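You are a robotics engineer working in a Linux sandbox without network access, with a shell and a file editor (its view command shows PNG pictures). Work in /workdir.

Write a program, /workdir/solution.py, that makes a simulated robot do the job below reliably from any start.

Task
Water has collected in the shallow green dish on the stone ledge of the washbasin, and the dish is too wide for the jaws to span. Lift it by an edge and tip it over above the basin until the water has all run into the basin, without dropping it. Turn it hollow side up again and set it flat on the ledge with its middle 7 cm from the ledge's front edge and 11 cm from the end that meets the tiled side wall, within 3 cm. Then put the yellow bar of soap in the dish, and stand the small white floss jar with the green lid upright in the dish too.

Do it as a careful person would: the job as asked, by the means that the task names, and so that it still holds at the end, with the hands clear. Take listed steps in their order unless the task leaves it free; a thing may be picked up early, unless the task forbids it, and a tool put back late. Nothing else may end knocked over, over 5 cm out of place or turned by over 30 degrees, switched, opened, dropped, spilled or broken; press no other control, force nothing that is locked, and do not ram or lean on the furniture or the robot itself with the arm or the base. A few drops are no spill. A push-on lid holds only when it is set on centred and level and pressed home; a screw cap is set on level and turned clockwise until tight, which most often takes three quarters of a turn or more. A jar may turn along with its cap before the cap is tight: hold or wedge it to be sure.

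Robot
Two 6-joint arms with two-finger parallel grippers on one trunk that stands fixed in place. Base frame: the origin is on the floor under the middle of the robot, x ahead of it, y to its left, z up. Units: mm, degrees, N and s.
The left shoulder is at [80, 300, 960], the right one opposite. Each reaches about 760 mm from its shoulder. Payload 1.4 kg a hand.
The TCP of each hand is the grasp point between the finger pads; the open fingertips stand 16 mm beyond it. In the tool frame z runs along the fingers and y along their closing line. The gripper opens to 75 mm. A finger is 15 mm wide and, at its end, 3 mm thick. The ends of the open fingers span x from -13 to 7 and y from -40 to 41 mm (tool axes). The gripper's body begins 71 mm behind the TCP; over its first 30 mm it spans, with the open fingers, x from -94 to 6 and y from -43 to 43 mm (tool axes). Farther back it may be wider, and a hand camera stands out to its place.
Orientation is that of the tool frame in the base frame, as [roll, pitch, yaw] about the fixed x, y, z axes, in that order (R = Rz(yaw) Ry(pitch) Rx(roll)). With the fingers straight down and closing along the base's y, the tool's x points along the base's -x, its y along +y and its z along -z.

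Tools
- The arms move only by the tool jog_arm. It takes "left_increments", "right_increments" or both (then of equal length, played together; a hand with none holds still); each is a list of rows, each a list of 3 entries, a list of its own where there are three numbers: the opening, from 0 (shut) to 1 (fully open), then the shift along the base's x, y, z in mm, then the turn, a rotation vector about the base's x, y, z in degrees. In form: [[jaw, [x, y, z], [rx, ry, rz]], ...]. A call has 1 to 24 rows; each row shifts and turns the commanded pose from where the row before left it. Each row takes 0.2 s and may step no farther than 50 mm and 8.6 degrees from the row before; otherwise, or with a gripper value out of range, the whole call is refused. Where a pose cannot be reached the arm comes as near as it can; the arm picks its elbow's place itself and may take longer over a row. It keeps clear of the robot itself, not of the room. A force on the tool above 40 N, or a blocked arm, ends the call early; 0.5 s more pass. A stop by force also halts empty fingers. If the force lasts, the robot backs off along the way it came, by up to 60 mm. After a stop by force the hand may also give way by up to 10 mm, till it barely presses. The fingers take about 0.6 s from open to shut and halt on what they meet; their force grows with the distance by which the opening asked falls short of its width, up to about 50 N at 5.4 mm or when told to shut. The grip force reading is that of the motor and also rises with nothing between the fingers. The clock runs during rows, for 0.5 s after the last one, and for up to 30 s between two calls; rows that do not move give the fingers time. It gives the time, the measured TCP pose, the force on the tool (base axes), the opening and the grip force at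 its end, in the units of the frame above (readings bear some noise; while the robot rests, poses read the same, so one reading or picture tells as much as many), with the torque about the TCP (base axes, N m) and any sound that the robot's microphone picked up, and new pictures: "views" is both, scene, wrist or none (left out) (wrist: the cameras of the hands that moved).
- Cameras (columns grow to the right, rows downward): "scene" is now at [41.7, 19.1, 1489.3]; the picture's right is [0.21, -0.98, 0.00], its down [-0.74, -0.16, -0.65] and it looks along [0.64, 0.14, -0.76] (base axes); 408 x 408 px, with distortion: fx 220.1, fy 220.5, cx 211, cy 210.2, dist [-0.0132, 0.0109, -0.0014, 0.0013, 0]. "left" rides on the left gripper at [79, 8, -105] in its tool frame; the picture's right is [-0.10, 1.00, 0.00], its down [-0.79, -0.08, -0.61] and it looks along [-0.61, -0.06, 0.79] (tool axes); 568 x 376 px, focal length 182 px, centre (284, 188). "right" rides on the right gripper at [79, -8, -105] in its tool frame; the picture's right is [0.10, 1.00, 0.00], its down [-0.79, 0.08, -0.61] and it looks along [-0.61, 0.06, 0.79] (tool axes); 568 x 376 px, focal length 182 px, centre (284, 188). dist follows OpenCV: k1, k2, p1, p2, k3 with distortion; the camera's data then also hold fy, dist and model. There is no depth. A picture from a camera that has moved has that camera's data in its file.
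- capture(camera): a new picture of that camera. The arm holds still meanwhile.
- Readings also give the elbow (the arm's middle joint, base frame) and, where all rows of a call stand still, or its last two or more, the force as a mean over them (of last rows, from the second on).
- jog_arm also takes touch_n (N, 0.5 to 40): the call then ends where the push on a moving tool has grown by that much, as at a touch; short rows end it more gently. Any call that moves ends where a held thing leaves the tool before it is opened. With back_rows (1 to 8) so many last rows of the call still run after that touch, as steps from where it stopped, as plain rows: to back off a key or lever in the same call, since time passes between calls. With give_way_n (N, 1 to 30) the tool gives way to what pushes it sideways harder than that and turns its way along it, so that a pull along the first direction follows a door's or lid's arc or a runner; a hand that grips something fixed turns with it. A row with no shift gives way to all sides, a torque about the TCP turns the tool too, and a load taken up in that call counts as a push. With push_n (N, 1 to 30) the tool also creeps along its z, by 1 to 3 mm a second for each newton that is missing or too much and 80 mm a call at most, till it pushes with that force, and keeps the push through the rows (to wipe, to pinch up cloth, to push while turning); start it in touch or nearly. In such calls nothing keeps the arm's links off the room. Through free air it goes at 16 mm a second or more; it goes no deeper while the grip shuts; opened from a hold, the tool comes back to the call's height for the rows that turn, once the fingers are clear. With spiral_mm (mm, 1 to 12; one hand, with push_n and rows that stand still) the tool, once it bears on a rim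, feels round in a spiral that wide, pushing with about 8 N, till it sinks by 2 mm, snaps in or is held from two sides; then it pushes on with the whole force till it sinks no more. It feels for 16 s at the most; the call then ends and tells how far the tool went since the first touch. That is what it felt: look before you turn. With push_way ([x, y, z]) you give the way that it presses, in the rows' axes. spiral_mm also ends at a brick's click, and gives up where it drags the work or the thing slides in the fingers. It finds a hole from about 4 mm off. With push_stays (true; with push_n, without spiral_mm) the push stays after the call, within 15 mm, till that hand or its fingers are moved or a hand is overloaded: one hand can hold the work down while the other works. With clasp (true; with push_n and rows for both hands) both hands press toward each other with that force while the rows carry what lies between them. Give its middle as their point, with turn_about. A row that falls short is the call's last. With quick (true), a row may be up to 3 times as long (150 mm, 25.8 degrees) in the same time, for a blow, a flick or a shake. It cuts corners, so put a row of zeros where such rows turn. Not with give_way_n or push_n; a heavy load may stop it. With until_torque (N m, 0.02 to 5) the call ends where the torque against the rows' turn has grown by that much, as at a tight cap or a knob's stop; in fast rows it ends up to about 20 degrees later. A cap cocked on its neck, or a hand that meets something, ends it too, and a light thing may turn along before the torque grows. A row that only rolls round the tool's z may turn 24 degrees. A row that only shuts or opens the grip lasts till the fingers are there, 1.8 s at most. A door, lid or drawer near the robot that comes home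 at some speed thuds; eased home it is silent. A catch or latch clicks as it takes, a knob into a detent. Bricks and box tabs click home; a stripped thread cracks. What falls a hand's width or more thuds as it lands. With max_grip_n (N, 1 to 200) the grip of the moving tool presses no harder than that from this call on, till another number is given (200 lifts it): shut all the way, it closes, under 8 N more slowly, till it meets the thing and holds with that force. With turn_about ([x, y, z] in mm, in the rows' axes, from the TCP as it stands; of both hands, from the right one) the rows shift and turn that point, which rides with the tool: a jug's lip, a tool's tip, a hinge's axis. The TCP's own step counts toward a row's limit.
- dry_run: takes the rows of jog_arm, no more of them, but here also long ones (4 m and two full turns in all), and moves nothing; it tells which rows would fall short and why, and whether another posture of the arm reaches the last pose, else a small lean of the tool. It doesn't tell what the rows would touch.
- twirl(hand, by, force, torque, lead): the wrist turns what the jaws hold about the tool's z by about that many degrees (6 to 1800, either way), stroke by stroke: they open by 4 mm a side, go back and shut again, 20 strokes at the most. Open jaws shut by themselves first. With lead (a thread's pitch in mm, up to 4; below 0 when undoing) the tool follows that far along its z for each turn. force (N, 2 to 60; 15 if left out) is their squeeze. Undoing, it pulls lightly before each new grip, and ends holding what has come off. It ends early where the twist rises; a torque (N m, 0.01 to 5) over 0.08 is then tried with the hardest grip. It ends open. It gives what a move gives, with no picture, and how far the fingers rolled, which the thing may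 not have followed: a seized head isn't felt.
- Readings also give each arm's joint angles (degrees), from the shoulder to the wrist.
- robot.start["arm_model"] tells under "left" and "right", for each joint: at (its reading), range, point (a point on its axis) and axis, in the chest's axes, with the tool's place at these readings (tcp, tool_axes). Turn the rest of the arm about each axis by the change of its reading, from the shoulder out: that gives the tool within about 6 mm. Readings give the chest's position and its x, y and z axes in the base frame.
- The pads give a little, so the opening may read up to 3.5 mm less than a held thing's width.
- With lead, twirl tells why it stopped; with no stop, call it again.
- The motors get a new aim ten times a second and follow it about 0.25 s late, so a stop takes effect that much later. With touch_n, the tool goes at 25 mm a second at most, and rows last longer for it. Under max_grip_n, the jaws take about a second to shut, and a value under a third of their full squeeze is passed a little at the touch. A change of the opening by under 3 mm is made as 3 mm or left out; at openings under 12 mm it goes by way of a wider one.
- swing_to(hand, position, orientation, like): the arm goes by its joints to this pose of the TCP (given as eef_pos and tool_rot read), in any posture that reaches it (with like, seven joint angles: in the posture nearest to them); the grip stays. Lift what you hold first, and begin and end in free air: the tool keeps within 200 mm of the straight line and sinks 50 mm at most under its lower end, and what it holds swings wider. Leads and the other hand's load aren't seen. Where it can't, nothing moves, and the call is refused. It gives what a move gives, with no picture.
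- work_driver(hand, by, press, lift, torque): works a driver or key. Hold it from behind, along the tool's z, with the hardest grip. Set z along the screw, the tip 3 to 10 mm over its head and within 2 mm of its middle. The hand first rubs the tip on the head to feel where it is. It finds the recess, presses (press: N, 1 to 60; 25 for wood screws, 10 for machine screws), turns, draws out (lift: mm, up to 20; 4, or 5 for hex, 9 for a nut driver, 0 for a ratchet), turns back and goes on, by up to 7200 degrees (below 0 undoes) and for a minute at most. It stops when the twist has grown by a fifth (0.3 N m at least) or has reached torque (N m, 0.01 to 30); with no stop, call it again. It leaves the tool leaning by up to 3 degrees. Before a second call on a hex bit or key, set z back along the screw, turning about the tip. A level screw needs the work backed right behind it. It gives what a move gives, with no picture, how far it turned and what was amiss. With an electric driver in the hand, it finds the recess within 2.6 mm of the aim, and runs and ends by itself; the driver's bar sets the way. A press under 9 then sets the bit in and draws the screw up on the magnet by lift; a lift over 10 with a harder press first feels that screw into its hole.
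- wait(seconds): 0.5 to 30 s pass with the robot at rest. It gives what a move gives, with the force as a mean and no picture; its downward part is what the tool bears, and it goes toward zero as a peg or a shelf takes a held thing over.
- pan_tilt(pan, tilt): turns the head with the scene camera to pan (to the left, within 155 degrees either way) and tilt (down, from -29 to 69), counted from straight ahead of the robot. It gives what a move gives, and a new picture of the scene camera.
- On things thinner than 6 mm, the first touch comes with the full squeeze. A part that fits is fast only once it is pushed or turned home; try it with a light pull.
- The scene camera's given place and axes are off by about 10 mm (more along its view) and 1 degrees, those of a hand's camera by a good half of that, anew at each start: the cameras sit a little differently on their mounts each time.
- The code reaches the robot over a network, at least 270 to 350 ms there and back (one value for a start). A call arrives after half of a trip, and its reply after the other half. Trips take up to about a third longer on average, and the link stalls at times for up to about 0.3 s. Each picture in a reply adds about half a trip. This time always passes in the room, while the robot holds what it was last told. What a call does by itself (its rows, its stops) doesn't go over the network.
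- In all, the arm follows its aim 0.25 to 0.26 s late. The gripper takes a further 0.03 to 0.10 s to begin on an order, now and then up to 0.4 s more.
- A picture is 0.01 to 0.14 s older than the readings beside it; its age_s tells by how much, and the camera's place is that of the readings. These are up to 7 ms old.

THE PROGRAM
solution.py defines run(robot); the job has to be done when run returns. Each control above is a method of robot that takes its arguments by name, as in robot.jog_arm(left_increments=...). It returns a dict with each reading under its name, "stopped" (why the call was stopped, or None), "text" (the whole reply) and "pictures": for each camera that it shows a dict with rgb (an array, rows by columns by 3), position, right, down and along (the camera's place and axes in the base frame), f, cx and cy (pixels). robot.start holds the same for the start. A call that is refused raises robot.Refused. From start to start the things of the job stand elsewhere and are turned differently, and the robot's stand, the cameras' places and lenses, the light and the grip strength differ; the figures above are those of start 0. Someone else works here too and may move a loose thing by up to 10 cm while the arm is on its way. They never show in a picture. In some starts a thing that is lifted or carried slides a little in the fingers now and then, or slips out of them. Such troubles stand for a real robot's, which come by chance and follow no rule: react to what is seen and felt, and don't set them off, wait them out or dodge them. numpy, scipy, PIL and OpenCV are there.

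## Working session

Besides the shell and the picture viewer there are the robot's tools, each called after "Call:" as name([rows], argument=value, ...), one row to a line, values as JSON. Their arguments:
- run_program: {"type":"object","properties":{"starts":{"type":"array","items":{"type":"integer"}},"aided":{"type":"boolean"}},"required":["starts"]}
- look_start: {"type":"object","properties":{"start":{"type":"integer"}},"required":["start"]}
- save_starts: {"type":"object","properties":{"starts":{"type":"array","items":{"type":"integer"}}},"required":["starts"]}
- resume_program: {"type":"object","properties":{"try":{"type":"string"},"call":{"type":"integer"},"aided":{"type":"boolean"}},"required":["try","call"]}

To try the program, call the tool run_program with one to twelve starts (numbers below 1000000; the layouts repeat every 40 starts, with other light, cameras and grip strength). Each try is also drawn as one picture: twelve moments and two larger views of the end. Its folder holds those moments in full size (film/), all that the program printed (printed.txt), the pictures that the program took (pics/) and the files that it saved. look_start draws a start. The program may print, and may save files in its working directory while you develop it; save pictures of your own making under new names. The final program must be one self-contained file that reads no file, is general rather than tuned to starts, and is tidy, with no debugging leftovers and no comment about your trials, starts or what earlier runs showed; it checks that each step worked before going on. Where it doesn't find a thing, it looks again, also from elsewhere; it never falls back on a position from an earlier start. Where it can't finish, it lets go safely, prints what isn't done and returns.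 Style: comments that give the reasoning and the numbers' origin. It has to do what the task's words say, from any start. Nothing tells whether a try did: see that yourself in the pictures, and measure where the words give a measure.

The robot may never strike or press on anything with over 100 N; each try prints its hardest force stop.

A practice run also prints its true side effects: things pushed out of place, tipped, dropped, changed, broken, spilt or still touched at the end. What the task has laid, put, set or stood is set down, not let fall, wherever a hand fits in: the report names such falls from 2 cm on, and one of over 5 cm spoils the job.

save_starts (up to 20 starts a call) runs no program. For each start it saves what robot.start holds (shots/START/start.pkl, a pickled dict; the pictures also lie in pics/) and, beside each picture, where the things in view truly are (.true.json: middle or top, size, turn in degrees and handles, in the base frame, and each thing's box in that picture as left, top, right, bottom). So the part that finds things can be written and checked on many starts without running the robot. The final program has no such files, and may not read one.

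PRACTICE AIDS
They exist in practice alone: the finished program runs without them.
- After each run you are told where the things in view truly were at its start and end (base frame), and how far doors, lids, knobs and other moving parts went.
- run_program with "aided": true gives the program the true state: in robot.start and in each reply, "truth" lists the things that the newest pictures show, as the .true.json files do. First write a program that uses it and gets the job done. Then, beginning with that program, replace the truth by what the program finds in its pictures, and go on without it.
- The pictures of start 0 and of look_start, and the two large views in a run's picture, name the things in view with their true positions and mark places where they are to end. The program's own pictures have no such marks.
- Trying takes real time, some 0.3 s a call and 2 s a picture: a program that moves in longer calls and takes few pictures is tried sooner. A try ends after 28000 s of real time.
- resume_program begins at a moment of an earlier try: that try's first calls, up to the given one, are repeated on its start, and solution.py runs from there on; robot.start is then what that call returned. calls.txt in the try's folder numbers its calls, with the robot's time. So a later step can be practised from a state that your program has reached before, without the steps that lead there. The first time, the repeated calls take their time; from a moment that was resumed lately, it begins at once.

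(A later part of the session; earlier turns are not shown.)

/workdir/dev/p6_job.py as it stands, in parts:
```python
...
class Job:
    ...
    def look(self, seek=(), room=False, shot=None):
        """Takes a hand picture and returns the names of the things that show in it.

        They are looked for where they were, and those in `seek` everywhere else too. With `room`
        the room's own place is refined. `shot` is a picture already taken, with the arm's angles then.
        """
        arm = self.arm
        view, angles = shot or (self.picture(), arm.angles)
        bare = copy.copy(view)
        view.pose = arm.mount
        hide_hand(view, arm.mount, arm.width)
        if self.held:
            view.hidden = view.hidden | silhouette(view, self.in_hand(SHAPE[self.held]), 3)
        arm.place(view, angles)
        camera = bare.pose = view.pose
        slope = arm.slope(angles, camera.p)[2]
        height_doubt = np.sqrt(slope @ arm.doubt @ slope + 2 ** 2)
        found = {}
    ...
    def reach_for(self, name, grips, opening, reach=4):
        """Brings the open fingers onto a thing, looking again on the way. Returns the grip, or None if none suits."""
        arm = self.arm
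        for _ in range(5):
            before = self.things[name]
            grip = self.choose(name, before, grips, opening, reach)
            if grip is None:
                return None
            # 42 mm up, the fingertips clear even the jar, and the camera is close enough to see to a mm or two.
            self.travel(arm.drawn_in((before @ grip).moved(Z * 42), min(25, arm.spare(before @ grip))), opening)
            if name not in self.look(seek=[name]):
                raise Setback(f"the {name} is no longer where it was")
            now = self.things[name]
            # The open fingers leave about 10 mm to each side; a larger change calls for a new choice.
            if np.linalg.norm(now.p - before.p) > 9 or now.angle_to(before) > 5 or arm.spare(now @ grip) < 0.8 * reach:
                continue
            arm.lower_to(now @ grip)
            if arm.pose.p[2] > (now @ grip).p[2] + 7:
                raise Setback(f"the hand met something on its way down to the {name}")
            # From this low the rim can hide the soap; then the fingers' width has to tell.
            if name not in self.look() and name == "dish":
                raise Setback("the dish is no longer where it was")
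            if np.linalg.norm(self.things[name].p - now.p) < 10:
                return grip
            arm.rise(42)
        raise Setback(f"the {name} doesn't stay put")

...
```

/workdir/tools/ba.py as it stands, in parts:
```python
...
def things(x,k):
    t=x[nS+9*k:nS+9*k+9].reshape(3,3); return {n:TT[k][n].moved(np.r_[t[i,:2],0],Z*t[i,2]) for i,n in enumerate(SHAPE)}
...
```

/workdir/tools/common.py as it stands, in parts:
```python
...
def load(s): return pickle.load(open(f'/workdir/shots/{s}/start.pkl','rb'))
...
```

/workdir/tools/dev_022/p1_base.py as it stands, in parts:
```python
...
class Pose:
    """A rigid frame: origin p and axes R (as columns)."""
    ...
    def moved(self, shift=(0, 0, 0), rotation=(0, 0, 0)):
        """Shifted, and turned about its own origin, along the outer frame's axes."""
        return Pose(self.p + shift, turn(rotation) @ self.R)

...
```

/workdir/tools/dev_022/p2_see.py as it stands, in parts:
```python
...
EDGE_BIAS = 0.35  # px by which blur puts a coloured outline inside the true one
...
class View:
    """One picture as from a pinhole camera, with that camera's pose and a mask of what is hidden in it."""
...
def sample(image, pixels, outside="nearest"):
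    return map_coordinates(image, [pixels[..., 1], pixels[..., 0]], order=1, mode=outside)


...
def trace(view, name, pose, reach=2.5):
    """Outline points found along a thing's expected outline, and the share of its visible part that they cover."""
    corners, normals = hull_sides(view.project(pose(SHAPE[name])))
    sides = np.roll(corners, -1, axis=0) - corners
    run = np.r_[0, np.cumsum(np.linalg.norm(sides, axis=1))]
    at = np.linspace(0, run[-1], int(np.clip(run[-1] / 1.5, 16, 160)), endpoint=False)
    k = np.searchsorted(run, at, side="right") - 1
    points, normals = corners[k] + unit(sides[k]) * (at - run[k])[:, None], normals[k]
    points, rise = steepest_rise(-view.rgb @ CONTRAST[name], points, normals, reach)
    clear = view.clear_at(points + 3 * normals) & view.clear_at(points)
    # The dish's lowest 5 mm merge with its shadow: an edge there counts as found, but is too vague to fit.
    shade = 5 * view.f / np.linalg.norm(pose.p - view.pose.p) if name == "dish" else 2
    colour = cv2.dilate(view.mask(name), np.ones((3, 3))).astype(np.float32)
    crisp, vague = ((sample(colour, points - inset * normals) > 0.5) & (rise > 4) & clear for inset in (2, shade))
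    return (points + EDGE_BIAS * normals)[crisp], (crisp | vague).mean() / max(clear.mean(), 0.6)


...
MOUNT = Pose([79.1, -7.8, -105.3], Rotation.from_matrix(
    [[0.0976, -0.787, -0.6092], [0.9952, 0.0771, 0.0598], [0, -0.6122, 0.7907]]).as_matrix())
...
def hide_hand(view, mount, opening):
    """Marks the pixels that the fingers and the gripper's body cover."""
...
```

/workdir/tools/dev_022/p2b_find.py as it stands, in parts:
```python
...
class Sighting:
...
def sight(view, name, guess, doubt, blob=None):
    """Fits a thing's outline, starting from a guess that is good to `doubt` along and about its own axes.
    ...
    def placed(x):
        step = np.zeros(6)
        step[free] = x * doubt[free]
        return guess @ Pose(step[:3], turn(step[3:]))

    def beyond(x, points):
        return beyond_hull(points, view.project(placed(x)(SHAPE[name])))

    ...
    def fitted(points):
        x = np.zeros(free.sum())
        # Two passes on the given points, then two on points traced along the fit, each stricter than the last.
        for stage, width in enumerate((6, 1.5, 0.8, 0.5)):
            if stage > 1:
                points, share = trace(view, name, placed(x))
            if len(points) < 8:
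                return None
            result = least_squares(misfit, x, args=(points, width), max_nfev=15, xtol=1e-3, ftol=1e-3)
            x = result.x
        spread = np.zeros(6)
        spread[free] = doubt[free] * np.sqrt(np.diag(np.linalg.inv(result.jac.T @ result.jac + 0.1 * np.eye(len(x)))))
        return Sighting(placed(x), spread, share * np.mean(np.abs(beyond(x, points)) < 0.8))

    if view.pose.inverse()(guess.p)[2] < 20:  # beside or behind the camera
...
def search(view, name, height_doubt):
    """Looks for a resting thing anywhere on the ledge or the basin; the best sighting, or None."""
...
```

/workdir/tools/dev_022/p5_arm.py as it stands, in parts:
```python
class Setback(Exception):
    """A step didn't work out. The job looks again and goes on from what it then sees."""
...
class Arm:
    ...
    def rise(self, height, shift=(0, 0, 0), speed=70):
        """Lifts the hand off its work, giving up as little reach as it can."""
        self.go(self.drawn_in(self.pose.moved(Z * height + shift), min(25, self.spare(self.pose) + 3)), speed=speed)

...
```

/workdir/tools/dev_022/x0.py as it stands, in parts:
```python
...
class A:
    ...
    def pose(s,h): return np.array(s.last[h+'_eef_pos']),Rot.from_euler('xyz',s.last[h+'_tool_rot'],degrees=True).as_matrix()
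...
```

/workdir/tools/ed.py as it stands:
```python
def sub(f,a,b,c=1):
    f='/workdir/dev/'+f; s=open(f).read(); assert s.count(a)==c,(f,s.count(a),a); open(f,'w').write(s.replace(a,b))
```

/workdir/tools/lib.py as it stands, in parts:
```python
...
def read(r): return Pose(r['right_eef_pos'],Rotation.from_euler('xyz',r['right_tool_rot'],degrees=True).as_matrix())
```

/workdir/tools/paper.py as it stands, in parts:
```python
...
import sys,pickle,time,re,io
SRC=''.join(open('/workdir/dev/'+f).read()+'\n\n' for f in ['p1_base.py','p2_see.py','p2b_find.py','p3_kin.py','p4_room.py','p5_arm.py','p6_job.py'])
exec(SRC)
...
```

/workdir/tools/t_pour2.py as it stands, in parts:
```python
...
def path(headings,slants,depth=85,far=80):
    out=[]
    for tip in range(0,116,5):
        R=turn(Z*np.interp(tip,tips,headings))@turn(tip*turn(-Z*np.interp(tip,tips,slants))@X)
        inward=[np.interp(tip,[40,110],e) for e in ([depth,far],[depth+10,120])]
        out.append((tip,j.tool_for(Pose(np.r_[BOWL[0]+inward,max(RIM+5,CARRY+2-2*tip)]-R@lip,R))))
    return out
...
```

```bash
cd /workdir; cat dev/p5_arm.py dev/p9_dev.py; ls tools; cd tools; python t_mv.py 025; cat t_tr.py
```

```text
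class Setback(Exception):
    """A step didn't work out. The job looks again and goes on from what it then sees."""


MM_PER_DEGREE = 5.5  # a row's two limits, 50 mm and 8.6 degrees, stand in about this ratio


def evenly(poses, count):
    """Evenly spaced poses on the straight stretches through a list of poses."""
    run = np.cumsum([0] + [max(np.linalg.norm(b.p - a.p), MM_PER_DEGREE * a.angle_to(b), 1e-3)
                           for a, b in zip(poses, poses[1:])])
    at = np.interp(np.linspace(0, run[-1], count), run, np.arange(len(poses)))
    return [poses[k].toward(poses[k + 1], a - k) for a, k in zip(at, np.minimum(at, len(poses) - 2).astype(int))]


class Arm:
    """The right arm, moved and reported in the room's frame.

    The joints truly stand a few degrees off their readings. A Kalman filter learns
    these offsets from the hand camera's attitude and height in every picture.
    """

    # Degrees by which each joint trails its command, all fitted to free moves: through friction,
    # through the arm's own weight, and through a full dish (per mm that a degree lifts the dish).
    LAG = np.array([0.19, 0.84, 0.40, 0.36, 0.32, 0.30])
    SAG = np.array([0, -0.11, -0.07, -0.03, 0, 0])
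    GIVE = np.array([0, 0.037, 0.055, 0.35, 0.37, 0.32])

    def __init__(self, robot):
        self.robot, self.linkage, self.mount = robot, Linkage(robot.start), MOUNT
        # The filter's state: six joint offsets, then the room's origin in the base frame.
        # The offsets' first doubts add up to the 2 to 6 degrees that the tool is said to be off.
        self.state, self.doubt = np.zeros(8), np.diag([1.0, 2.5, 3.5, 4.0, 2.5, 3.0, 50, 50]) ** 2
        self.way, self.jaw = np.zeros(6), 1.0       # the way that each joint last turned; the opening asked
        self.load, self.load_at = 0, np.zeros(3)    # in full dishes; its middle in the tool frame
        self.read(robot.start)
        # Rows are steps from the commanded pose, which the robot doesn't report, so it is kept here.
        self.aim, self.aim_known = self.linkage.forward(self.angles), True
        self.last_look = self.angles

    @property
    def bend(self):
        return self.state[:6]

    @property
    def corner(self):
        return np.r_[self.state[6:], 0]

    def read(self, reply):
        """Takes the joint angles from the reported tool pose, so that they suit the linkage's own model exactly."""
        attitude = Rotation.from_euler("xyz", reply["right_tool_rot"], degrees=True).as_matrix()
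        self.angles = self.linkage.solve(Pose(reply["right_eef_pos"], attitude))[0]
        self.width = reply["right_gripper_width"]

    def pose_at(self, angles):
        return self.linkage.forward(angles + self.bend).moved(-self.corner)

    @property
    def pose(self):
        return self.pose_at(self.angles)

    def joints_for(self, pose):
        return self.linkage.solve(pose.moved(self.corner))[0] - self.bend

    def spare(self, pose):
        """How far a pose lies within reach: mm of stretch left, or five for each degree left in a joint."""
        angles, stretch = self.linkage.solve(pose.moved(self.corner))
        low, high = self.linkage.range.T
        return min(stretch, 5 * np.minimum(angles - self.bend - low, high - angles + self.bend).min())

    def drawn_in(self, pose, spare=25):
        """The pose, brought back until that much reach is left. Nearly straight, the arm shakes at small steps."""
        nearer = (pose.moved(-X * distance) for distance in range(0, 150, 2))
        return next((near for near in nearer if self.spare(near) >= spare), pose)

    def slope(self, angles, point):
        """How a point that rides with the tool shifts, and how the tool turns, with the filter's state."""
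        return np.c_[self.linkage.jacobian(angles + self.bend, point + self.corner), -np.eye(6, 2)]

    def learn(self, slope, error, noise):
        """The filter's update for one measurement."""
        gain = self.doubt @ slope.T @ np.linalg.inv(slope @ self.doubt @ slope.T + noise)
        self.state = self.state + gain @ error
        self.doubt = (np.eye(8) - gain @ slope) @ self.doubt

    def place(self, view, angles):
        """Gives a hand picture its true pose, and learns from how the room's lines run in it."""
        # Posture and load change the offsets a little from one look to the next.
        self.doubt = self.doubt + np.diag(np.r_[0.06 ** 2 + (0.01 * (angles - self.last_look)) ** 2, 0, 0])
        self.last_look = angles
        view.pose = self.pose_at(angles) @ self.mount
        slope = self.slope(angles, view.pose.p)[3:]
        doubt = np.sqrt(np.diag(slope @ self.doubt @ slope.T).max())
        vector, information = square_up(view, np.clip(1.5 * doubt, 0.8, 4))
        # Lines in one picture err together, so their own noise is doubled, with a floor of 0.2 degrees.
        self.learn(slope, vector, 4 * np.linalg.inv(information + 1e-3 * np.eye(3)) + 0.2 ** 2 * np.eye(3))
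        view.pose = self.pose_at(angles) @ self.mount

    def lead_at(self, angles):
        """By how much each joint's command has to lead for it to stand at these angles."""
        lever = self.slope(angles, self.pose_at(angles)(self.load_at))[2, :6]
        return self.way * self.LAG + self.SAG + self.load * self.GIVE * lever

    def play(self, aims, **options):
        """Sends commanded poses as rows, split where a step is over a row's limits."""
        rows = []
        for aim in aims:
            shift, rotation = aim.p - self.aim.p, turn_vector(aim.R @ self.aim.R.T)
            parts = int(max(np.linalg.norm(shift) / 48, np.linalg.norm(rotation) / 8.3)) + 1
            rows += [[self.jaw, (shift / parts).tolist(), (rotation / parts).tolist()]] * parts
            self.aim = aim
        for first in range(0, len(rows), 24):
            try:
                reply = self.robot.jog_arm(right_increments=rows[first:first + 24], views="none", **options)
                self.read(reply)
                trouble = reply["stopped"] or next((key for key in reply if "out of reach" in key), None)
            except self.robot.Refused as refusal:
                trouble = f"refused: {refusal}"
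            if trouble:
                # The command was cut short somewhere; it lies near the tool.
                self.aim, self.aim_known = self.linkage.forward(self.angles), False
                raise Setback(trouble)

    def follow(self, steps):
        """One row for each set of joint angles. The lead changes by 0.7 degrees a row at most: a jump would jolt."""
        aims, turning_point = [], self.angles
        lead = self.linkage.solve(self.aim)[0] - self.angles
        for angles in [*steps, *steps[-1:].repeat(4, axis=0)]:
            change = angles - turning_point
            self.way = np.where(np.abs(change) > 0.08, np.sign(change), self.way)
            turning_point = np.where(change * self.way > 0, angles, turning_point)
            lacking = self.lead_at(angles) - lead
            lead = lead + lacking * 0.7 / max(0.7, np.abs(lacking).max())
            aims.append(self.linkage.forward(angles + lead))
            if len(aims) > len(steps) and np.abs(lacking).max() < 0.01:
                break
        self.play(aims)

    def go(self, *poses, speed=150, free=True):
        """Moves through the poses, easing in and out of each call. Speed is the peak, in mm/s, and a joint's
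        degrees count toward it too. `free` tells that nothing will touch the hand."""
        path = evenly([self.pose, *poses], 61)
        if min(map(self.spare, path)) < min(2, self.spare(path[0]) - 2):
            raise Setback("a pose is out of reach")
        joints = np.array([self.joints_for(pose) for pose in path])
        steps = np.maximum(np.linalg.norm(np.diff([pose.p for pose in path], axis=0), axis=1),
                           MM_PER_DEGREE * np.abs(np.diff(joints, axis=0)).max(1))
        run = np.r_[0, np.cumsum(steps + 1e-3)]
        # Rows last 0.2 s. A call has room for 24, of which four are kept for settling.
        rows = np.pi / 2 * run[-1] / (0.2 * speed)
        calls = int(rows / 20) + 1
        rows = max(4, int(np.ceil(rows / calls)))
        ease = (1 - np.cos(np.pi * np.arange(1, rows + 1) / rows)) / 2
        for call in range(calls):
            self.follow(np.array([np.interp((call + ease) / calls * run[-1], run, joint) for joint in joints.T]).T)
        if free:
            # The lead is good to about 2 mm; a larger miss means that the command isn't where it is thought
            # to be. That is corrected a little at a time, but all at once after a call that was cut short.
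            miss, twist = self.pose.p - path[-1].p, turn_vector(self.pose.R @ path[-1].R.T)
            note("went", miss, twist)
            if self.aim_known:
                miss, twist = 0.3 * (np.clip(miss, -8, 8) - np.clip(miss, -2, 2)), 0.3 * (twist - np.clip(twist, -1, 1))
            self.aim, self.aim_known = self.aim.moved(miss, twist), True

    def nudge(self, shift, rotation=(0, 0, 0)):
        """Steps the command itself, which leaves the joints' slack as it is."""
        self.play([self.aim.moved(np.multiply(shift, share), np.multiply(rotation, share))
                   for share in (0.2, 0.6, 0.9, 1, 1)])

    def lower_to(self, pose):
        """Comes down onto a pose in shrinking steps, so that the shoulder never has to reverse through its slack."""
        self.go(pose.moved(Z * 30), pose.moved(Z * 5), speed=70, free=False)
        for _ in range(3):
            error, twist = pose.p - self.pose.p, turn_vector(pose.R @ self.pose.R.T)
            if error[2] > -2 and np.linalg.norm(pose.R[:, 1] @ error) < 2:
                break
            self.nudge(np.clip([*error[:2], min(0, 0.8 * error[2])], -6, 6), 0.7 * twist)
        note("off", self.pose.p - pose.p, turn_vector(self.pose.R @ pose.R.T))

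    def touch_down(self, height):
        """Lowers what is held until it stops following. The arm is so soft that this presses with 2 or 3 N."""
        halts = 0
        for _ in range(7):
            before = self.pose.p[2]
            self.nudge(-5 * Z)
            halts = halts + 1 if before - self.pose.p[2] < 2 else 0
            # Well above the expected height, a single halt may be the joints sticking.
            if halts >= (1 if self.pose.p[2] < height + 8 else 2):
                return

    def rise(self, height, shift=(0, 0, 0), speed=70):
        """Lifts the hand off its work, giving up as little reach as it can."""
        self.go(self.drawn_in(self.pose.moved(Z * height + shift), min(25, self.spare(self.pose) + 3)), speed=speed)

    def grip(self, opening, **options):
        """Sets the opening (mm) with the arm at rest."""
        self.jaw = float(np.clip(opening / JAW_SPAN, 0, 1))
        self.play([self.aim] * 3, **options)


import pickle, traceback
np.set_printoptions(precision=1, suppress=True, linewidth=200)
NOTES = []
REC = []
def _fmt(a):
    if isinstance(a, (float, np.floating)): return f"{a:.2f}"
    if isinstance(a, dict): return "{" + ", ".join(f"{k}: {_fmt(v)}" for k, v in a.items()) + "}"
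    if isinstance(a, (list, tuple)): return "(" + " ".join(_fmt(v) for v in a) + ")"
    return str(a)
def note(*a): NOTES.append(f"[{len(REC) - 1}] " + " ".join(_fmt(v) for v in a))
def snap(robot): robot.capture(camera="scene")
class Recorder:
    def __init__(s, robot):
        s.r, s.start, s.Refused = robot, robot.start, robot.Refused
        REC.append(("start", None, robot.start))
    def __getattr__(s, n):
        def call(**k):
            r = getattr(s.r, n)(**k); REC.append((n, k, r))
            if r.get("stopped"): note("STOPPED", r["stopped"])
            return r
        return call
DRAW = []
_sight = sight
def sight(view, name, guess, doubt, blob=None):
    r = _sight(view, name, guess, doubt, blob)
    if r: DRAW.append((len(REC) - 1, name, hull_sides(view.project(r.pose(SHAPE[name])))[0], r.support, blob is None,
                       (view.pose.p, view.pose.R), (guess.p, guess.R), doubt, (r.pose.p, r.pose.R)))
    return r
_run = run
def run(robot):
    try: _run(Recorder(robot))
    except Exception:
        NOTES.append(traceback.format_exc()); print(traceback.format_exc()[-500:])
    finally:
        open("notes.txt", "w").write("\n".join(NOTES) + "\n"); pickle.dump(REC, open("log.pkl", "wb")); pickle.dump(DRAW, open("draw.pkl", "wb"))
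armerr.pkl
armerr.py
ba.pkl
ba.py
boxfit.py
cal.pkl
calls.py
common.py
crop.py
dev_022
ed.py
errmodel.py
fb.py
fingers.py
fric.py
fric2.py
fric3.py
lag.py
lay.pkl
lay.py
lib.py
manh.py
mont.py
n.sh
ortho.py
pa.txt
paper.py
pb.txt
pc.txt
show.sh
t46.py
t_bear.py
t_far.py
t_find.py
t_grips.py
t_ik.py
t_jar.py
t_lk.py
t_load.py
t_map.py
t_move.py
t_mv.py
t_pour.py
t_pour2.py
t_sl.py
t_sp.py
t_spot.py
t_tilt.py
t_tr.py
t_way.py
t_wb.py
t_wet.py
truths.py
60002 62:soap[ 6.3  0.1 -0. ][ 0. -0. -0.]0.91
60009 77:soap[ 6.  -0.5  0.3][ 0. -0. -0.]0.62 [54] SETBACK putting the soap in the dish the soap is no longer where it was
60011 71:soap[ 9.  -0.2  0.4][ 0.3 -0.   0. ]0.83
60019 17:dish[ 5.  -0.9 -0. ][ 0.4 -0.  -0. ]0.81 59:soap[ 7.7 -0.1 -0.2][0.2 0.  0. ]0.87
60021
60024 33:dish[-4.6 -0.7 -0.8][ 0.5 -0.3  0.3]0.93 43:dish[-4.7 -0.7 -0.8][ 0.4 -0.3  0.2]0.90 [14] SETBACK pouring the water out the dish is no longer where it was
60028
60030 16:went[-3.4 -0.3 -8.1]
60032 20:travel4.15 28:travel-3.48 29:went[-1.3 -2.7 -7.6] 79:off[-1.9 -2.2 -6.6] [81] SETBACK putting the soap in the dish the fingers closed to 58 mm on the soap 95:went[-0.3 -0.7 -9.5]
60033 53:soap[ 4.6  0.1 -0.1][0.1 0.  0. ]0.93
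60037 [14] SETBACK pouring the water out the dish is no longer where it was [24] SETBACK pouring the water out the dish is no longer where it was [34] SETBACK pouring the water out the dish is no longer where it was [44] SETBACK pouring the water out the dish is no longer where it was [54] SETBACK pouring the water out the dish is no longer where it was [64] SETBACK pouring the water out the dish is no longer where it was
70009 71:soap[ 8.1 -0.3  0.2][ 0.2  0.  -0. ]0.72 71:spot1.24
from lib import *
from mont import mont
import re
ims=[]
for a in sys.argv[1:]:
    run,i,name=(a+':dish').split(':')[:3]; i=int(i); run=glob.glob(f'/workdir/runs/{run}*')[0]
    log=pickle.load(open(run+'/log.pkl','rb')); draw=pickle.load(open(run+'/draw.pkl','rb'))
    white=min((View(log[i][2]['pictures']['right']).white for i in (0,3,5,7)),key=lambda w:w[0]/w[2])
    m=re.search(r'mount \[([^\]]*)\]',open(run+'/notes.txt').read()); mount=MOUNT.moved(np.array(m[1].split(),float))
    d=[d for d in draw if d[0]==i and d[1]==name][0]
    v=View(log[i][2]['pictures']['right'],white); v.pose=mount; hide_hand(v,mount,log[i-1][2]['right_gripper_width']); v.pose=Pose(*d[5])
    s=sight(v,name,Pose(*d[6]),d[7]); pts,share=trace(v,name,s.pose); px=v.project(s.pose(SHAPE[name])); e=beyond_hull(pts,px)
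    print(a,round(s.support,2),round(share,2),np.percentile(e,[5,25,50,75,95]))
    lo=np.maximum(px.min(0)-12,0).astype(int); hi=np.minimum(px.max(0)+12,[567,375]).astype(int); k=min(6,1400/(hi-lo)[0])
    im=np.clip(v.rgb[lo[1]:hi[1],lo[0]:hi[0],::-1],0,255).astype(np.uint8).copy(); im[v.hidden[lo[1]:hi[1],lo[0]:hi[0]]>0,0]=160
    im=cv2.resize(im,None,fx=k,fy=k,interpolation=cv2.INTER_CUBIC)
    cv2.polylines(im,[np.int32((hull_sides(px)[0]-lo+.5)*k)],True,(255,0,255),1)
    for p,ee in zip(pts,e): cv2.circle(im,tuple(np.int32((p-lo+.5)*k).tolist()),3,(0,255,255) if abs(ee)<.8 else (0,0,255),-1)
    ims.append(im[::-1,::-1])
mont(ims,1)
```

```bash
cd /workdir/tools; cat lib.py; cat > t_sup.py <<'EOF'
import glob,re,os
import numpy as np
rows=[]
for run in sorted(glob.glob('/workdir/runs/0*')):
    if int(os.path.basename(run)[:3])<14: continue
    try: L=open(run+'/notes.txt').read().split('\n')
    except Exception: continue
    for l in L:
        m=re.match(r'\[(\d+)\] look \[([^\]]*)\].*?\{(.*)\}',l)
        if m:
            p=np.array(m[2].split(),float)
            for n,s in re.findall(r'(dish|soap|jar): \(\[[^\]]*\] \S+ (\S+)\)',m[3]):
                rows.append((os.path.basename(run),int(m[1]),n,p,float(s)))
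for n in ('dish','soap','jar'):
    for lo,hi in ((700,790),(790,880),(880,1000)):
        r=[x for x in rows if x[2]==n and lo<x[3][2]<=hi]
        if r: print(n,lo,hi,len(r),np.percentile([x[4] for x in r],[0,1,5,25,50]).round(2), [(x[0],x[1],x[4]) for x in sorted(r,key=lambda x:x[4])[:5]] if n=='dish' else '')
EOF
python t_sup.py; grep -n -E "^\[(9|1[0-4])\] " /workdir/runs/025_start60037/notes.txt | cut -c1-220
```

```text
import sys,pickle,glob,time
exec(''.join(open('/workdir/dev/'+f).read()+'\n' for f in ['p1_base.py','p2_see.py','p2b_find.py','p3_kin.py','p4_room.py']))
np.set_printoptions(precision=1,suppress=True,linewidth=170)
NAMES={'laundry tablet dish':'dish','laundry soap bar':'soap','floss jar':'jar'}
LAY=pickle.load(open('/workdir/tools/lay.pkl','rb'))
def true_things(tr,o):
    return {NAMES[t['name']]:Pose(np.array(t['centre'][:2]+[t['foot_top_z'][0]])-np.r_[o,0],turn(Z*(t['yaw']-(90 if 'dish' in t['name'] else 0)))) for t in tr if t['name'] in NAMES}
def read(r): return Pose(r['right_eef_pos'],Rotation.from_euler('xyz',r['right_tool_rot'],degrees=True).as_matrix())
dish 700 790 174 [0.53 0.54 0.62 0.76 0.84] [('023_start475', 14, 0.53), ('020_start30', 14, 0.54), ('025_start60011', 14, 0.54), ('023_start435', 14, 0.57), ('022_start165', 14, 0.58)]
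dish 790 880 537 [0.51 0.52 0.6  0.78 0.85] [('020_start30', 47, 0.51), ('022_start165', 81, 0.51), ('022_start476', 91, 0.51), ('017_start78', 77, 0.52), ('019_start30', 65, 0.52)]
dish 880 1000 842 [0.51 0.53 0.65 0.88 0.93] [('018_start9349', 67, 0.51), ('020_start18', 78, 0.51), ('025_start60033', 45, 0.51), ('018_start7266', 66, 0.52), ('020_start18', 58, 0.52)]
soap 700 790 60 [0.5  0.5  0.51 0.56 0.88] 
soap 790 880 644 [0.5  0.53 0.59 0.75 0.85] 
soap 880 1000 837 [0.51 0.57 0.76 0.95 0.99] 
jar 700 790 3 [0.58 0.58 0.58 0.59 0.6 ] 
jar 790 880 223 [0.52 0.54 0.66 0.9  0.98] 
jar 880 1000 802 [0.5  0.56 0.76 0.98 1.  ] 
17:[9] dish (748.00 [173.2  82.  748.1] 0.06 0.88 [1.  0.4 0.6 0.  0.  0.5])
18:[9] soap (800.00 [ 62.6 312.1 800.1] -2.12 0.94 [0.9 0.9 0.7 0.  0.  0.8])
19:[9] jar (800.00 [-81.1 297.8 799.7] 0.03 0.99 [0.2 0.6 0.5 0.  0.  0. ])
20:[9] room [ 0. -2.  0.] 0.50
21:[9] look [-31.3 151.7 905.5] bend [   0.9   -0.5    0.7   -0.6    0.8   -2.8  558.4 -278.1] {dish: ([173.2  82.9 748.1] 0.06 0.88), soap: ([ 62.6 313.  800.2] -2.11 0.94), jar: ([-81.1 298.6 799.8] 0.04 0.99)}
22:[9] STEP pouring the water out
23:[9] choose dish None
24:[9] choose dish (3.91 [-34.5   0.   25.7] 48.00 -0.00 37.70)
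25:[9] travel None 15 21.34
26:[10] went [0.1 1.6 1.5] [0.1 0.1 0.3]
27:[11] dish (748.00 [174.2  85.2 747.7] 0.04 0.68 [0.4 0.2 0.1 0.  0.  0.5])
28:[11] soap None
29:[11] jar None
30:[11] look [137.6  83.6 815.9] bend [   0.7   -0.5    0.9   -0.5    0.7   -3.1  558.9 -280.6] {dish: ([174.3  85.3 748. ] 0.04 0.68)}
31:[13] off [-2.5  0.2 -2.3] [-0.2  0.3 -0.2]
32:[14] dish None
33:[14] soap None
34:[14] jar None
35:[14] look [137.3  85.4 771.3] bend [   0.6   -0.6    1.1   -0.5    0.7   -3.1  558.4 -280.9] {}
36:[14] SETBACK pouring the water out the dish is no longer where it was
```

```bash
cd /workdir/tools; python t_tr.py 025_start60037:11 025_start60037:14 023_start475:14 025_start60011:14
```

```text
025_start60037:11 0.68 0.78 [-1.2 -0.2 -0.   0.2  0.5]
025_start60037:14 0.29 0.44 [-1.6 -1.2 -0.1  0.3  0.5]
023_start475:14 0.53 1.0 [-0.6 -0.1  0.4  1.4  2.4]
025_start60011:14 0.54 0.89 [-1.6 -0.2  0.1  0.9  1.9]
```

View /workdir/view/a.png

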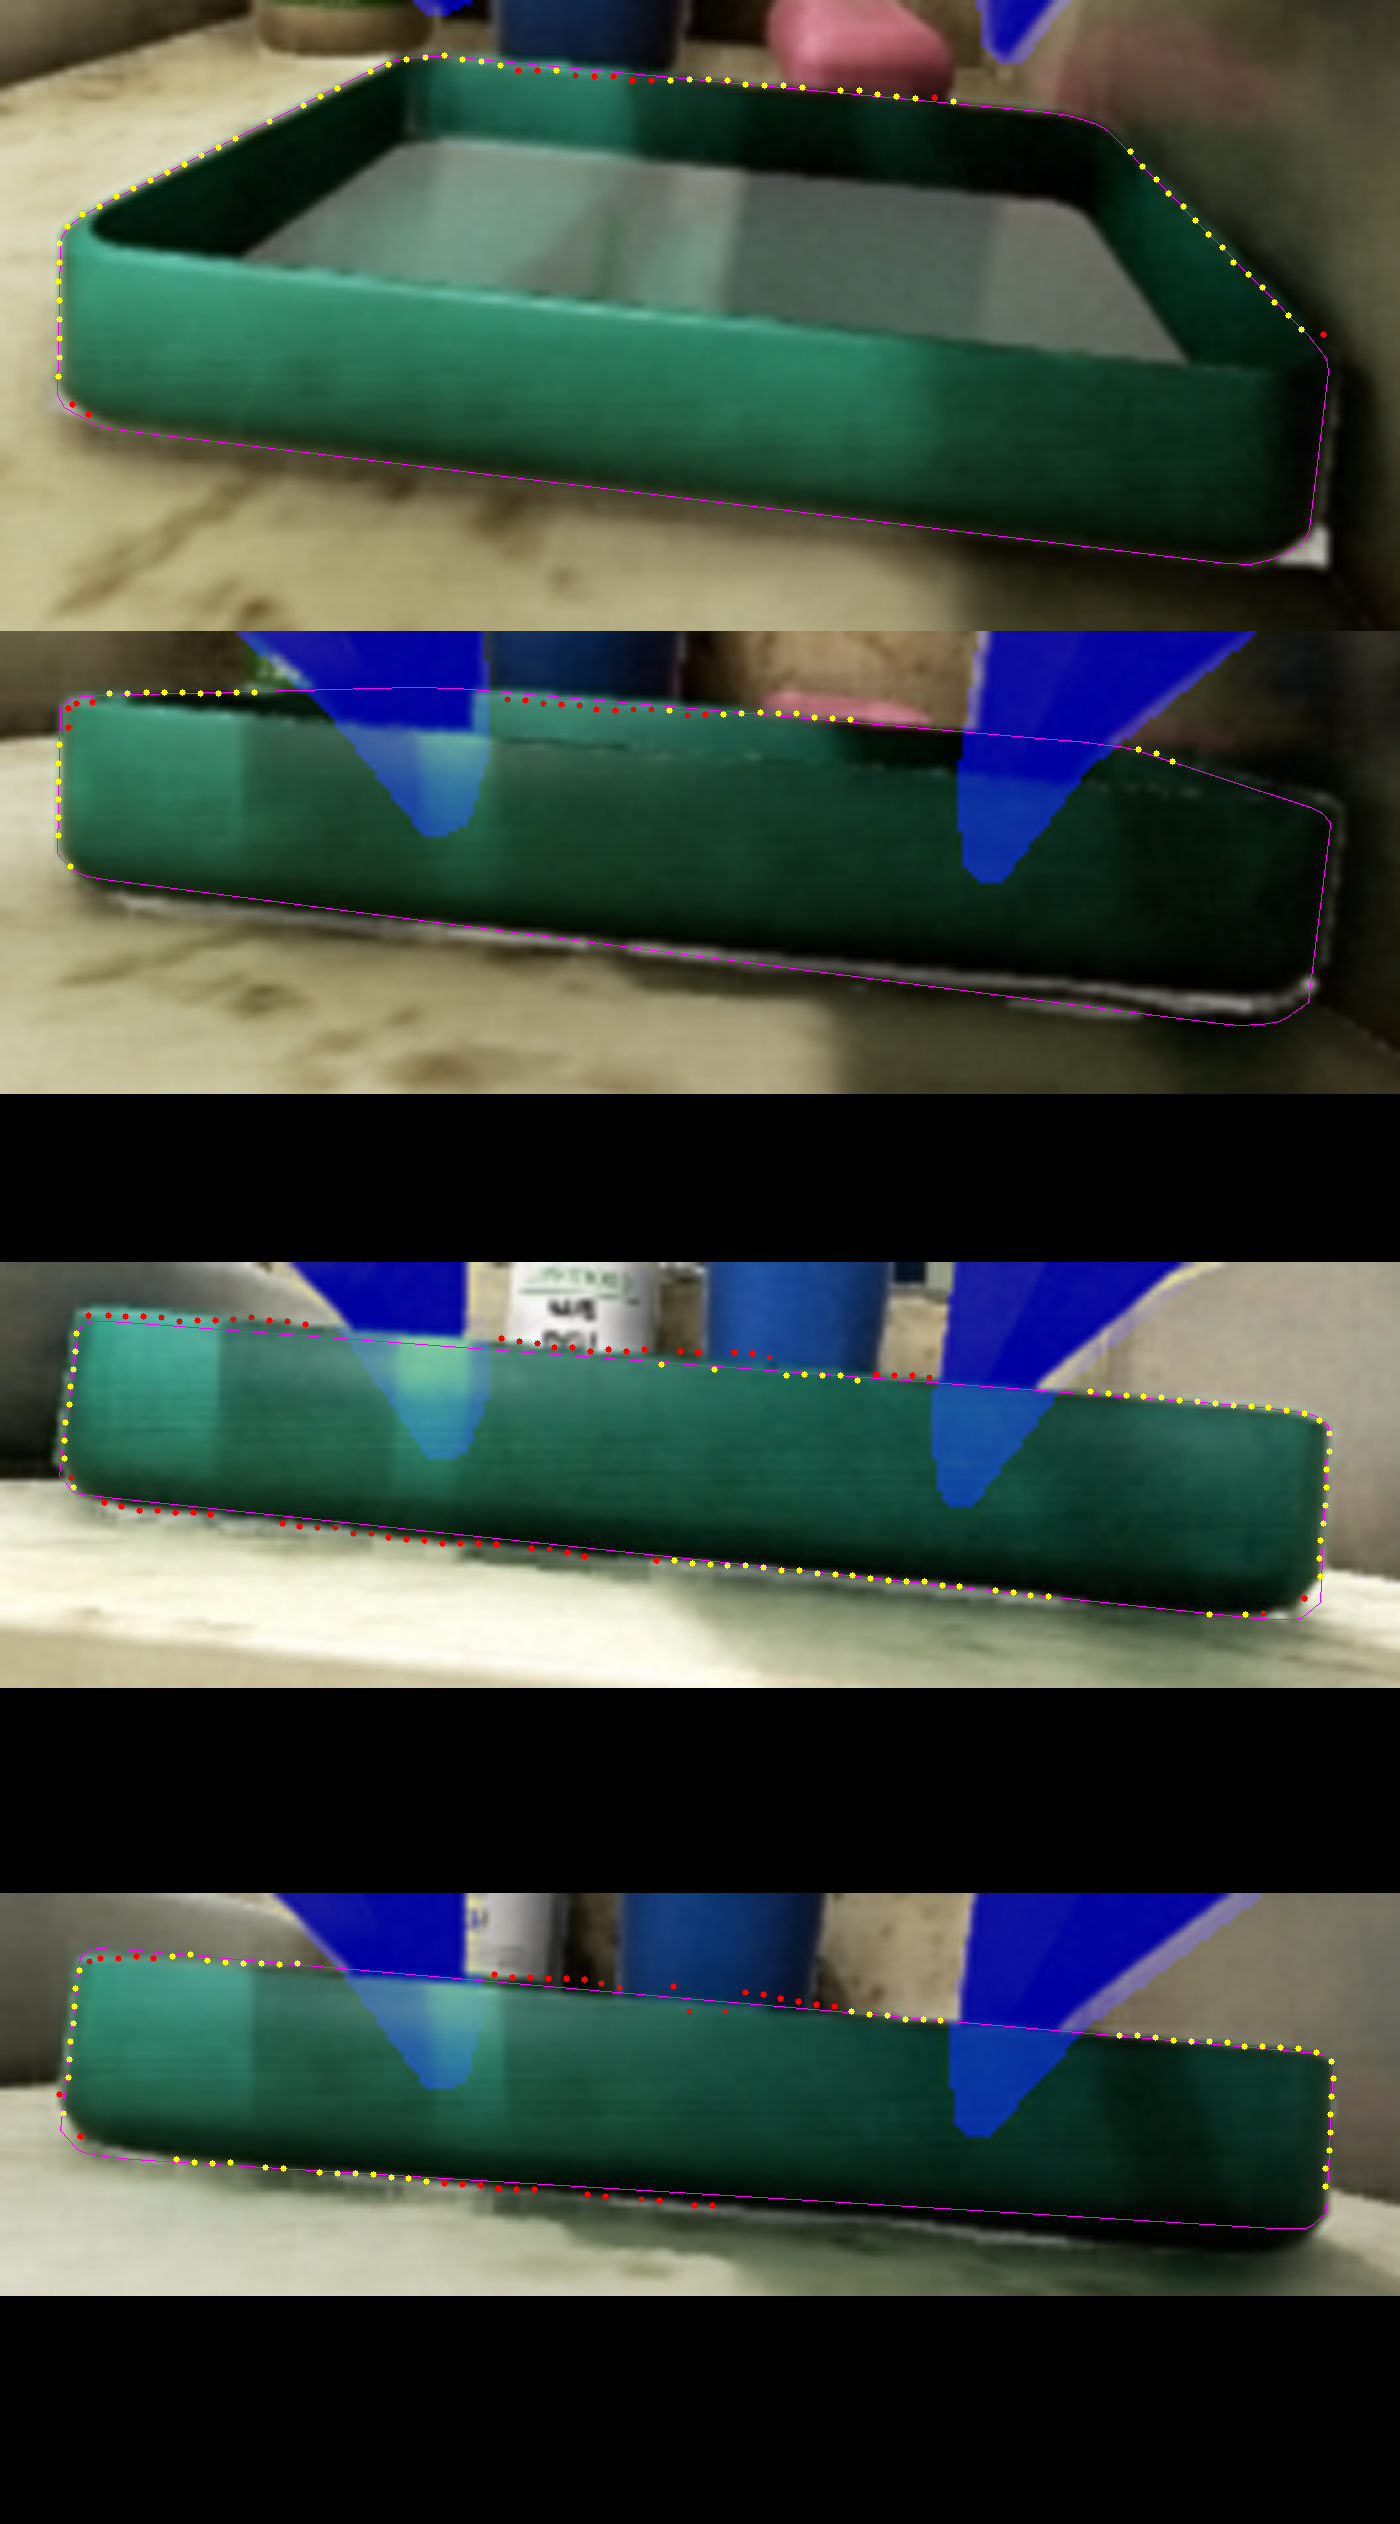

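```bash
cd /workdir/tools; cp -r ../dev dev_025; cat > t_shade.py <<'EOF'
import sys,pickle,glob,time,re,os
src=sys.argv[1]
exec(''.join(open(src+'/'+f).read()+'\n' for f in ['p1_base.py','p2_see.py','p2b_find.py']))
np.set_printoptions(precision=2,suppress=True,linewidth=170)
rng=np.random.default_rng(0); out=[]
for run in sorted(glob.glob('/workdir/runs/0*')):
    if int(os.path.basename(run)[:3])<20 or not os.path.exists(run+'/draw.pkl'): continue
    log=pickle.load(open(run+'/log.pkl','rb')); draw=pickle.load(open(run+'/draw.pkl','rb')); notes=open(run+'/notes.txt').read()
    try: white=min((View(log[i][2]['pictures']['right']).white for i in (0,3,5,7)),key=lambda w:w[0]/w[2])
    except Exception: continue
    mount=MOUNT.moved(np.array(re.search(r'mount \[([^\]]*)\]',notes)[1].split(),float)); done=set()
    for d in draw:
        i=d[0]
        if d[1]!='dish' or not d[4] or d[7][0]!=10 or i in done or i<9 or d[5][0][2]>840: continue
        if not re.search(r'\[%d\] soap '%i,notes) or not re.search(r'\[%d\] jar '%i,notes): continue
        done.add(i)
        v=View(log[i][2]['pictures']['right'],white); v.pose=mount; hide_hand(v,mount,log[i-1][2]['right_gripper_width']); v.pose=Pose(*d[5])
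        g=Pose(*d[6]); s=sight(v,'dish',g,d[7]); neg=[]
        for dist in (15,30,60):
            a=rng.uniform(0,6.28); w=sight(v,'dish',g.moved(dist*np.array([np.cos(a),np.sin(a),0])),d[7])
            neg.append((w.support,np.linalg.norm(w.pose.p-d[8][0]),abs(w.pose.p[2]-g.p[2])) if w else (0,0,0))
        out.append((os.path.basename(run),i,d[5][0][2],s.support if s else 0,s.pose.p if s else None,neg))
pickle.dump(out,open(sys.argv[2],'wb'))
for lo,hi in((700,800),(800,840)):
    o=[x for x in out if lo<x[2]<=hi]; S=np.array([x[3] for x in o]); N=np.array([x[5] for x in o]).reshape(-1,3)
    print(lo,len(o),np.percentile(S,[0,2,5,25,50]),[(x[0][4:],x[1],round(x[3],2)) for x in sorted(o,key=lambda x:x[3])[:4]])
    for th in (0.3,0.4,0.5): print('  th',th,'missed',(S<=th).sum(),'wrong accepted',((N[:,0]>th)&(N[:,1]>8)&(N[:,2]<9)).sum(),'refound',((N[:,0]>th)&(N[:,1]<=8)).sum(),'of',len(N))
EOF
python - <<'EOF'
from ed import sub
sub('p2_see.py','''    return (points + EDGE_BIAS * normals)[crisp], (crisp | vague).mean() / max(clear.mean(), 0.6)
''','''    # Where deep shade leaves it nearly black, a missing edge tells nothing.
    telling = clear & (crisp | vague | (sample(view.hsv[..., 2], points - shade * normals) > 0.14) | (name != "dish"))
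    return (points + EDGE_BIAS * normals)[crisp], (crisp | vague).mean() / max(telling.mean(), 0.6)
''')
sub('p2b_find.py','''        return Sighting(placed(x), spread, share * np.mean(np.abs(beyond(x, points)) < 0.8))
''','''        # Points count within 0.8 px. Close up that is finer than the wide dish's place is known, so a mm does there.
        within = max(0.8, (name == "dish") * view.f / np.linalg.norm(guess.p - view.pose.p))
        return Sighting(placed(x), spread, share * np.mean(np.abs(beyond(x, points)) < within))
''')
EOF
(OMP_NUM_THREADS=1 python t_shade.py dev_025 /tmp/sh_old.pkl > /tmp/o1.txt 2>&1 &  OMP_NUM_THREADS=1 python t_shade.py ../dev /tmp/sh_new.pkl > /tmp/o2.txt 2>&1; wait); cat /tmp/o1.txt /tmp/o2.txt
```

```text
700 124 [0.09 0.24 0.31 0.7  0.81] [('start3', 81, np.float64(0.09)), ('start475', 72, np.float64(0.16)), ('start60037', 44, np.float64(0.22)), ('start60037', 54, np.float64(0.27))]
  th 0.3 missed 7 wrong accepted 100 refound 254 of 372
  th 0.4 missed 8 wrong accepted 87 refound 247 of 372
  th 0.5 missed 10 wrong accepted 74 refound 246 of 372
800 148 [0.08 0.11 0.14 0.79 0.9 ] [('start3', 104, np.float64(0.08)), ('start400004', 71, np.float64(0.11)), ('start476', 71, np.float64(0.11)), ('start60021', 74, np.float64(0.11))]
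  th 0.3 missed 19 wrong accepted 3 refound 354 of 444
  th 0.4 missed 21 wrong accepted 0 refound 346 of 444
  th 0.5 missed 23 wrong accepted 0 refound 342 of 444
700 124 [0.09 0.41 0.57 0.82 0.87] [('start3', 81, np.float64(0.09)), ('start475', 72, np.float64(0.16)), ('start60037', 44, np.float64(0.38)), ('start60037', 54, np.float64(0.45))]
  th 0.3 missed 2 wrong accepted 107 refound 256 of 372
  th 0.4 missed 3 wrong accepted 99 refound 256 of 372
  th 0.5 missed 5 wrong accepted 91 refound 251 of 372
800 148 [0.09 0.11 0.14 0.86 0.95] [('start3', 104, np.float64(0.09)), ('start400004', 71, np.float64(0.11)), ('start476', 71, np.float64(0.11)), ('start60021', 74, np.float64(0.11))]
  th 0.3 missed 19 wrong accepted 5 refound 353 of 444
  th 0.4 missed 21 wrong accepted 1 refound 345 of 444
  th 0.5 missed 23 wrong accepted 1 refound 341 of 444
```

```bash
cd /workdir/tools; python - <<'EOF'
from ed import sub
sub('p6_job.py','''        arm = self.arm
        for _ in range(5):
            before = self.things[name]
            grip = self.choose''','''        arm, doubted = self.arm, None
        for _ in range(5):
            before = self.things[name]
            grip = self.choose''')
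sub('p6_job.py','''            # From this low the rim can hide the soap; then the fingers' width has to tell.
            if name not in self.look() and name == "dish":
                raise Setback("the dish is no longer where it was")
            if np.linalg.norm(self.things[name].p - now.p) < 10:
                return grip
            arm.rise(42)
''','''            # From this low, the rim often hides the soap, and shade may hide the dish. Then the fingers' width
            # has to tell; the dish, which may be full, first gets a second look from above.
            if doubted and np.linalg.norm(now.p - doubted.p) < 5:
                return grip
            if (name in self.look() or name != "dish") and np.linalg.norm(self.things[name].p - now.p) < 10:
                return grip
            doubted = now
            arm.rise(42)
''')
import pickle,numpy as np
a=pickle.load(open('/tmp/sh_old.pkl','rb')); b=pickle.load(open('/tmp/sh_new.pkl','rb'))
r=[(x[0][4:],x[1],round(x[2]),round(x[3],2),round(y[3],2),round(float(np.linalg.norm(x[4]-y[4])),1)) for x,y in zip(a,b) if x[3]>0.45 and x[4] is not None]
print(sorted(r,key=lambda t:t[4])[:10]); print(sorted(r,key=lambda t:-t[5])[:5])
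EOF
grep -E "^\[(4[6-9]|5[0-9])\] " /workdir/runs/025_start60009/notes.txt | grep -v -E "went|travel| dish | jar " | cut -c1-200; echo;  grep -E "^\[(7[2-9]|8[0-9]|9[0-3])\] " /workdir/runs/025_start60032/notes.txt | grep -v -E "went|travel|\] dish |\] jar " | cut -c1-200
```

```text
[('start165', 64, 832, np.float64(0.46), np.float64(0.46), 0.0), ('start33166', 70, 808, np.float64(0.56), np.float64(0.56), 0.0), ('start777021', 59, 824, np.float64(0.57), np.float64(0.57), 0.0), ('start475', 14, 761, np.float64(0.53), np.float64(0.6), 0.0), ('start500006', 71, 822, np.float64(0.63), np.float64(0.63), 0.0), ('start435', 14, 758, np.float64(0.57), np.float64(0.64), 0.0), ('start18', 26, 814, np.float64(0.66), np.float64(0.66), 0.0), ('start60011', 14, 768, np.float64(0.54), np.float64(0.67), 0.0), ('start31416', 14, 771, np.float64(0.64), np.float64(0.68), 0.0), ('start60024', 14, 770, np.float64(0.47), np.float64(0.69), 0.0)]
[('start43588', 14, 771, np.float64(0.65), np.float64(0.84), 3.5), ('start469', 11, 837, np.float64(0.85), np.float64(0.85), 1.7), ('start165', 14, 782, np.float64(0.61), np.float64(0.82), 0.5), ('start0', 11, 810, np.float64(0.9), np.float64(0.95), 0.0), ('start0', 13, 809, np.float64(0.96), np.float64(0.97), 0.0)]
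[47] soap (800.00 [163.4 308.6 800.6] -11.84 0.80 [0.7 0.5 0.1 0.  0.  0.9])
[47] look [137.1 307.7 862.1] bend [   0.3   -0.4    0.7   -1.    -0.1    1.2  560.5 -276.3] {soap: ([163.3 308.5 800.1] -11.84 0.80)}
[49] off [ 0.5 -0.4 -2.1] [-0.1 -0.  -0.1]
[50] soap None
[50] look [143.1 306.9 814.4] bend [   0.3   -0.4    0.7   -1.    -0.1    1.2  560.6 -276.6] {}
[50] swing 3.61 16.67
[54] soap None
[54] look [139.1 298.9 855. ] bend [   0.2   -0.3    0.7   -1.    -0.1    1.1  560.8 -276.9] {}
[59] soap (800.00 [164.8 297.1 801.3] -3.41 0.77 [4.  1.2 2.  0.  0.  1.7])
[59] room [ 1. -4.  0.] 0.49
[59] look [-30.2 152.7 906.2] bend [   0.3   -0.4    0.7   -1.1   -0.1    1.1  561.  -277.8] {dish: ([ 78.3 112.1 747.7] 0.09 1.00), soap: ([164.3 298.7 801.3] -3.37 0.77), jar: ([-17.1 315.6 800.2] 0
[59] wet (0.75 0.69)
[59] STEP putting the soap in the dish

[72] soap (800.00 [105.8 314.8 803.2] 7.62 0.66 [0.7 0.3 0.2 0.  0.  0.6])
[72] look [ 94.9 308.7 814.9] bend [   0.4    1.1   -1.3    2.1    0.5    1.   557.5 -278.4] {soap: ([105.2 314.5 801.4] 7.62 0.66)}
[73] choose soap (11.12 [-22.4  -2.2  18.8] 54.00 15.00 33.62)
[75] soap (800.00 [ 94.3 312.8 798.9] 9.67 0.84 [0.4 0.2 0.2 0.  0.  0.4])
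[75] look [ 83.3 309.8 861.1] bend [   0.4    1.1   -1.4    2.1    0.5    0.9  557.7 -278.4] {soap: ([ 94.4 312.8 799.5] 9.66 0.84)}
[75] choose soap (12.23 [ 0.1 -0.5 18.2] 58.00 15.00 35.61)
[77] soap (800.00 [ 95.8 309.4 798.8] 9.20 0.90 [0.3 0.1 0.1 0.  0.  0.3])
[77] look [ 95.6 313.3 864.6] bend [   0.3    1.1   -1.4    2.1    0.5    0.9  557.8 -278.6] {soap: ([ 96.  309.5 799.4] 9.20 0.90)}
[79] off [-1.9 -2.2 -6.6] [-0.5  0.7 -0.2]
[80] soap (800.00 [ 95.7 310.7 799.3] 9.10 0.62 [1.2 0.2 0.4 0.  0.  0.3])
[80] look [ 93.8 307.3 810.9] bend [   0.4    1.1   -1.4    2.1    0.5    1.   557.7 -278.4] {soap: ([ 95.7 310.7 799.3] 9.10 0.62)}
[81] grip 58.10
[81] SETBACK putting the soap in the dish the fingers closed to 58 mm on the soap
[86] soap (800.00 [104.4 309.3 797.9] 14.71 0.98 [1.4 0.8 0.8 0.  0.  0.7])
[86] room [1. 2. 0.] 0.54
[86] look [-30.9 147.8 906. ] bend [   0.2    0.9   -1.6    2.1    0.4    0.9  558.5 -278.6] {dish: ([ 77.3 109.4 748.6] 0.15 0.97), soap: ([104.1 308.6 799.1] 14.69 0.98), jar: ([-65.9 297.5 799.5] 0
[86] wet (0.72 0.67)
[86] STEP putting the soap in the dish
[88] soap (800.00 [101.1 310.6 799.4] 14.86 1.00 [1.2 0.3 0.7 0.  0.  0.6])
[88] room [13.  9.  0.] 0.26
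[88] look [-30.  269.4 923. ] bend [   0.1    0.9   -1.7    2.2    0.4    1.   558.5 -278.6] {dish: ([ 76.8 112.3 747.4] 0.14 0.65), soap: ([101.1 310.7 799.8] 14.86 1.00), jar: ([-67.7 299.5 799.9] 0
[88] choose soap (14.50 [ 0.1 -0.5 18.2] 58.00 10.00 30.30)
[90] soap (800.00 [ 99.3 305.1 801.4] 14.69 0.87 [0.2 0.1 0.1 0.  0.  0.3])
[90] look [100.7 310.2 857.2] bend [   0.2    1.2   -1.8    2.3    0.4    1.   558.9 -278.5] {soap: ([ 99.  305.  800.2] 14.69 0.87)}
[92] off [-0.4 -0.3  1.5] [-0.1  0.1  0.1]
[93] soap (800.00 [102.5 307.2 801.1] 13.87 0.79 [0.6 0.2 0.2 0.  0.  0.4])
[93] look [ 98.3 304.6 819.2] bend [   0.2    1.3   -1.9    2.4    0.4    0.9  559.1 -278.4] {soap: ([102.3 307.2 800.4] 13.87 0.79)}
```

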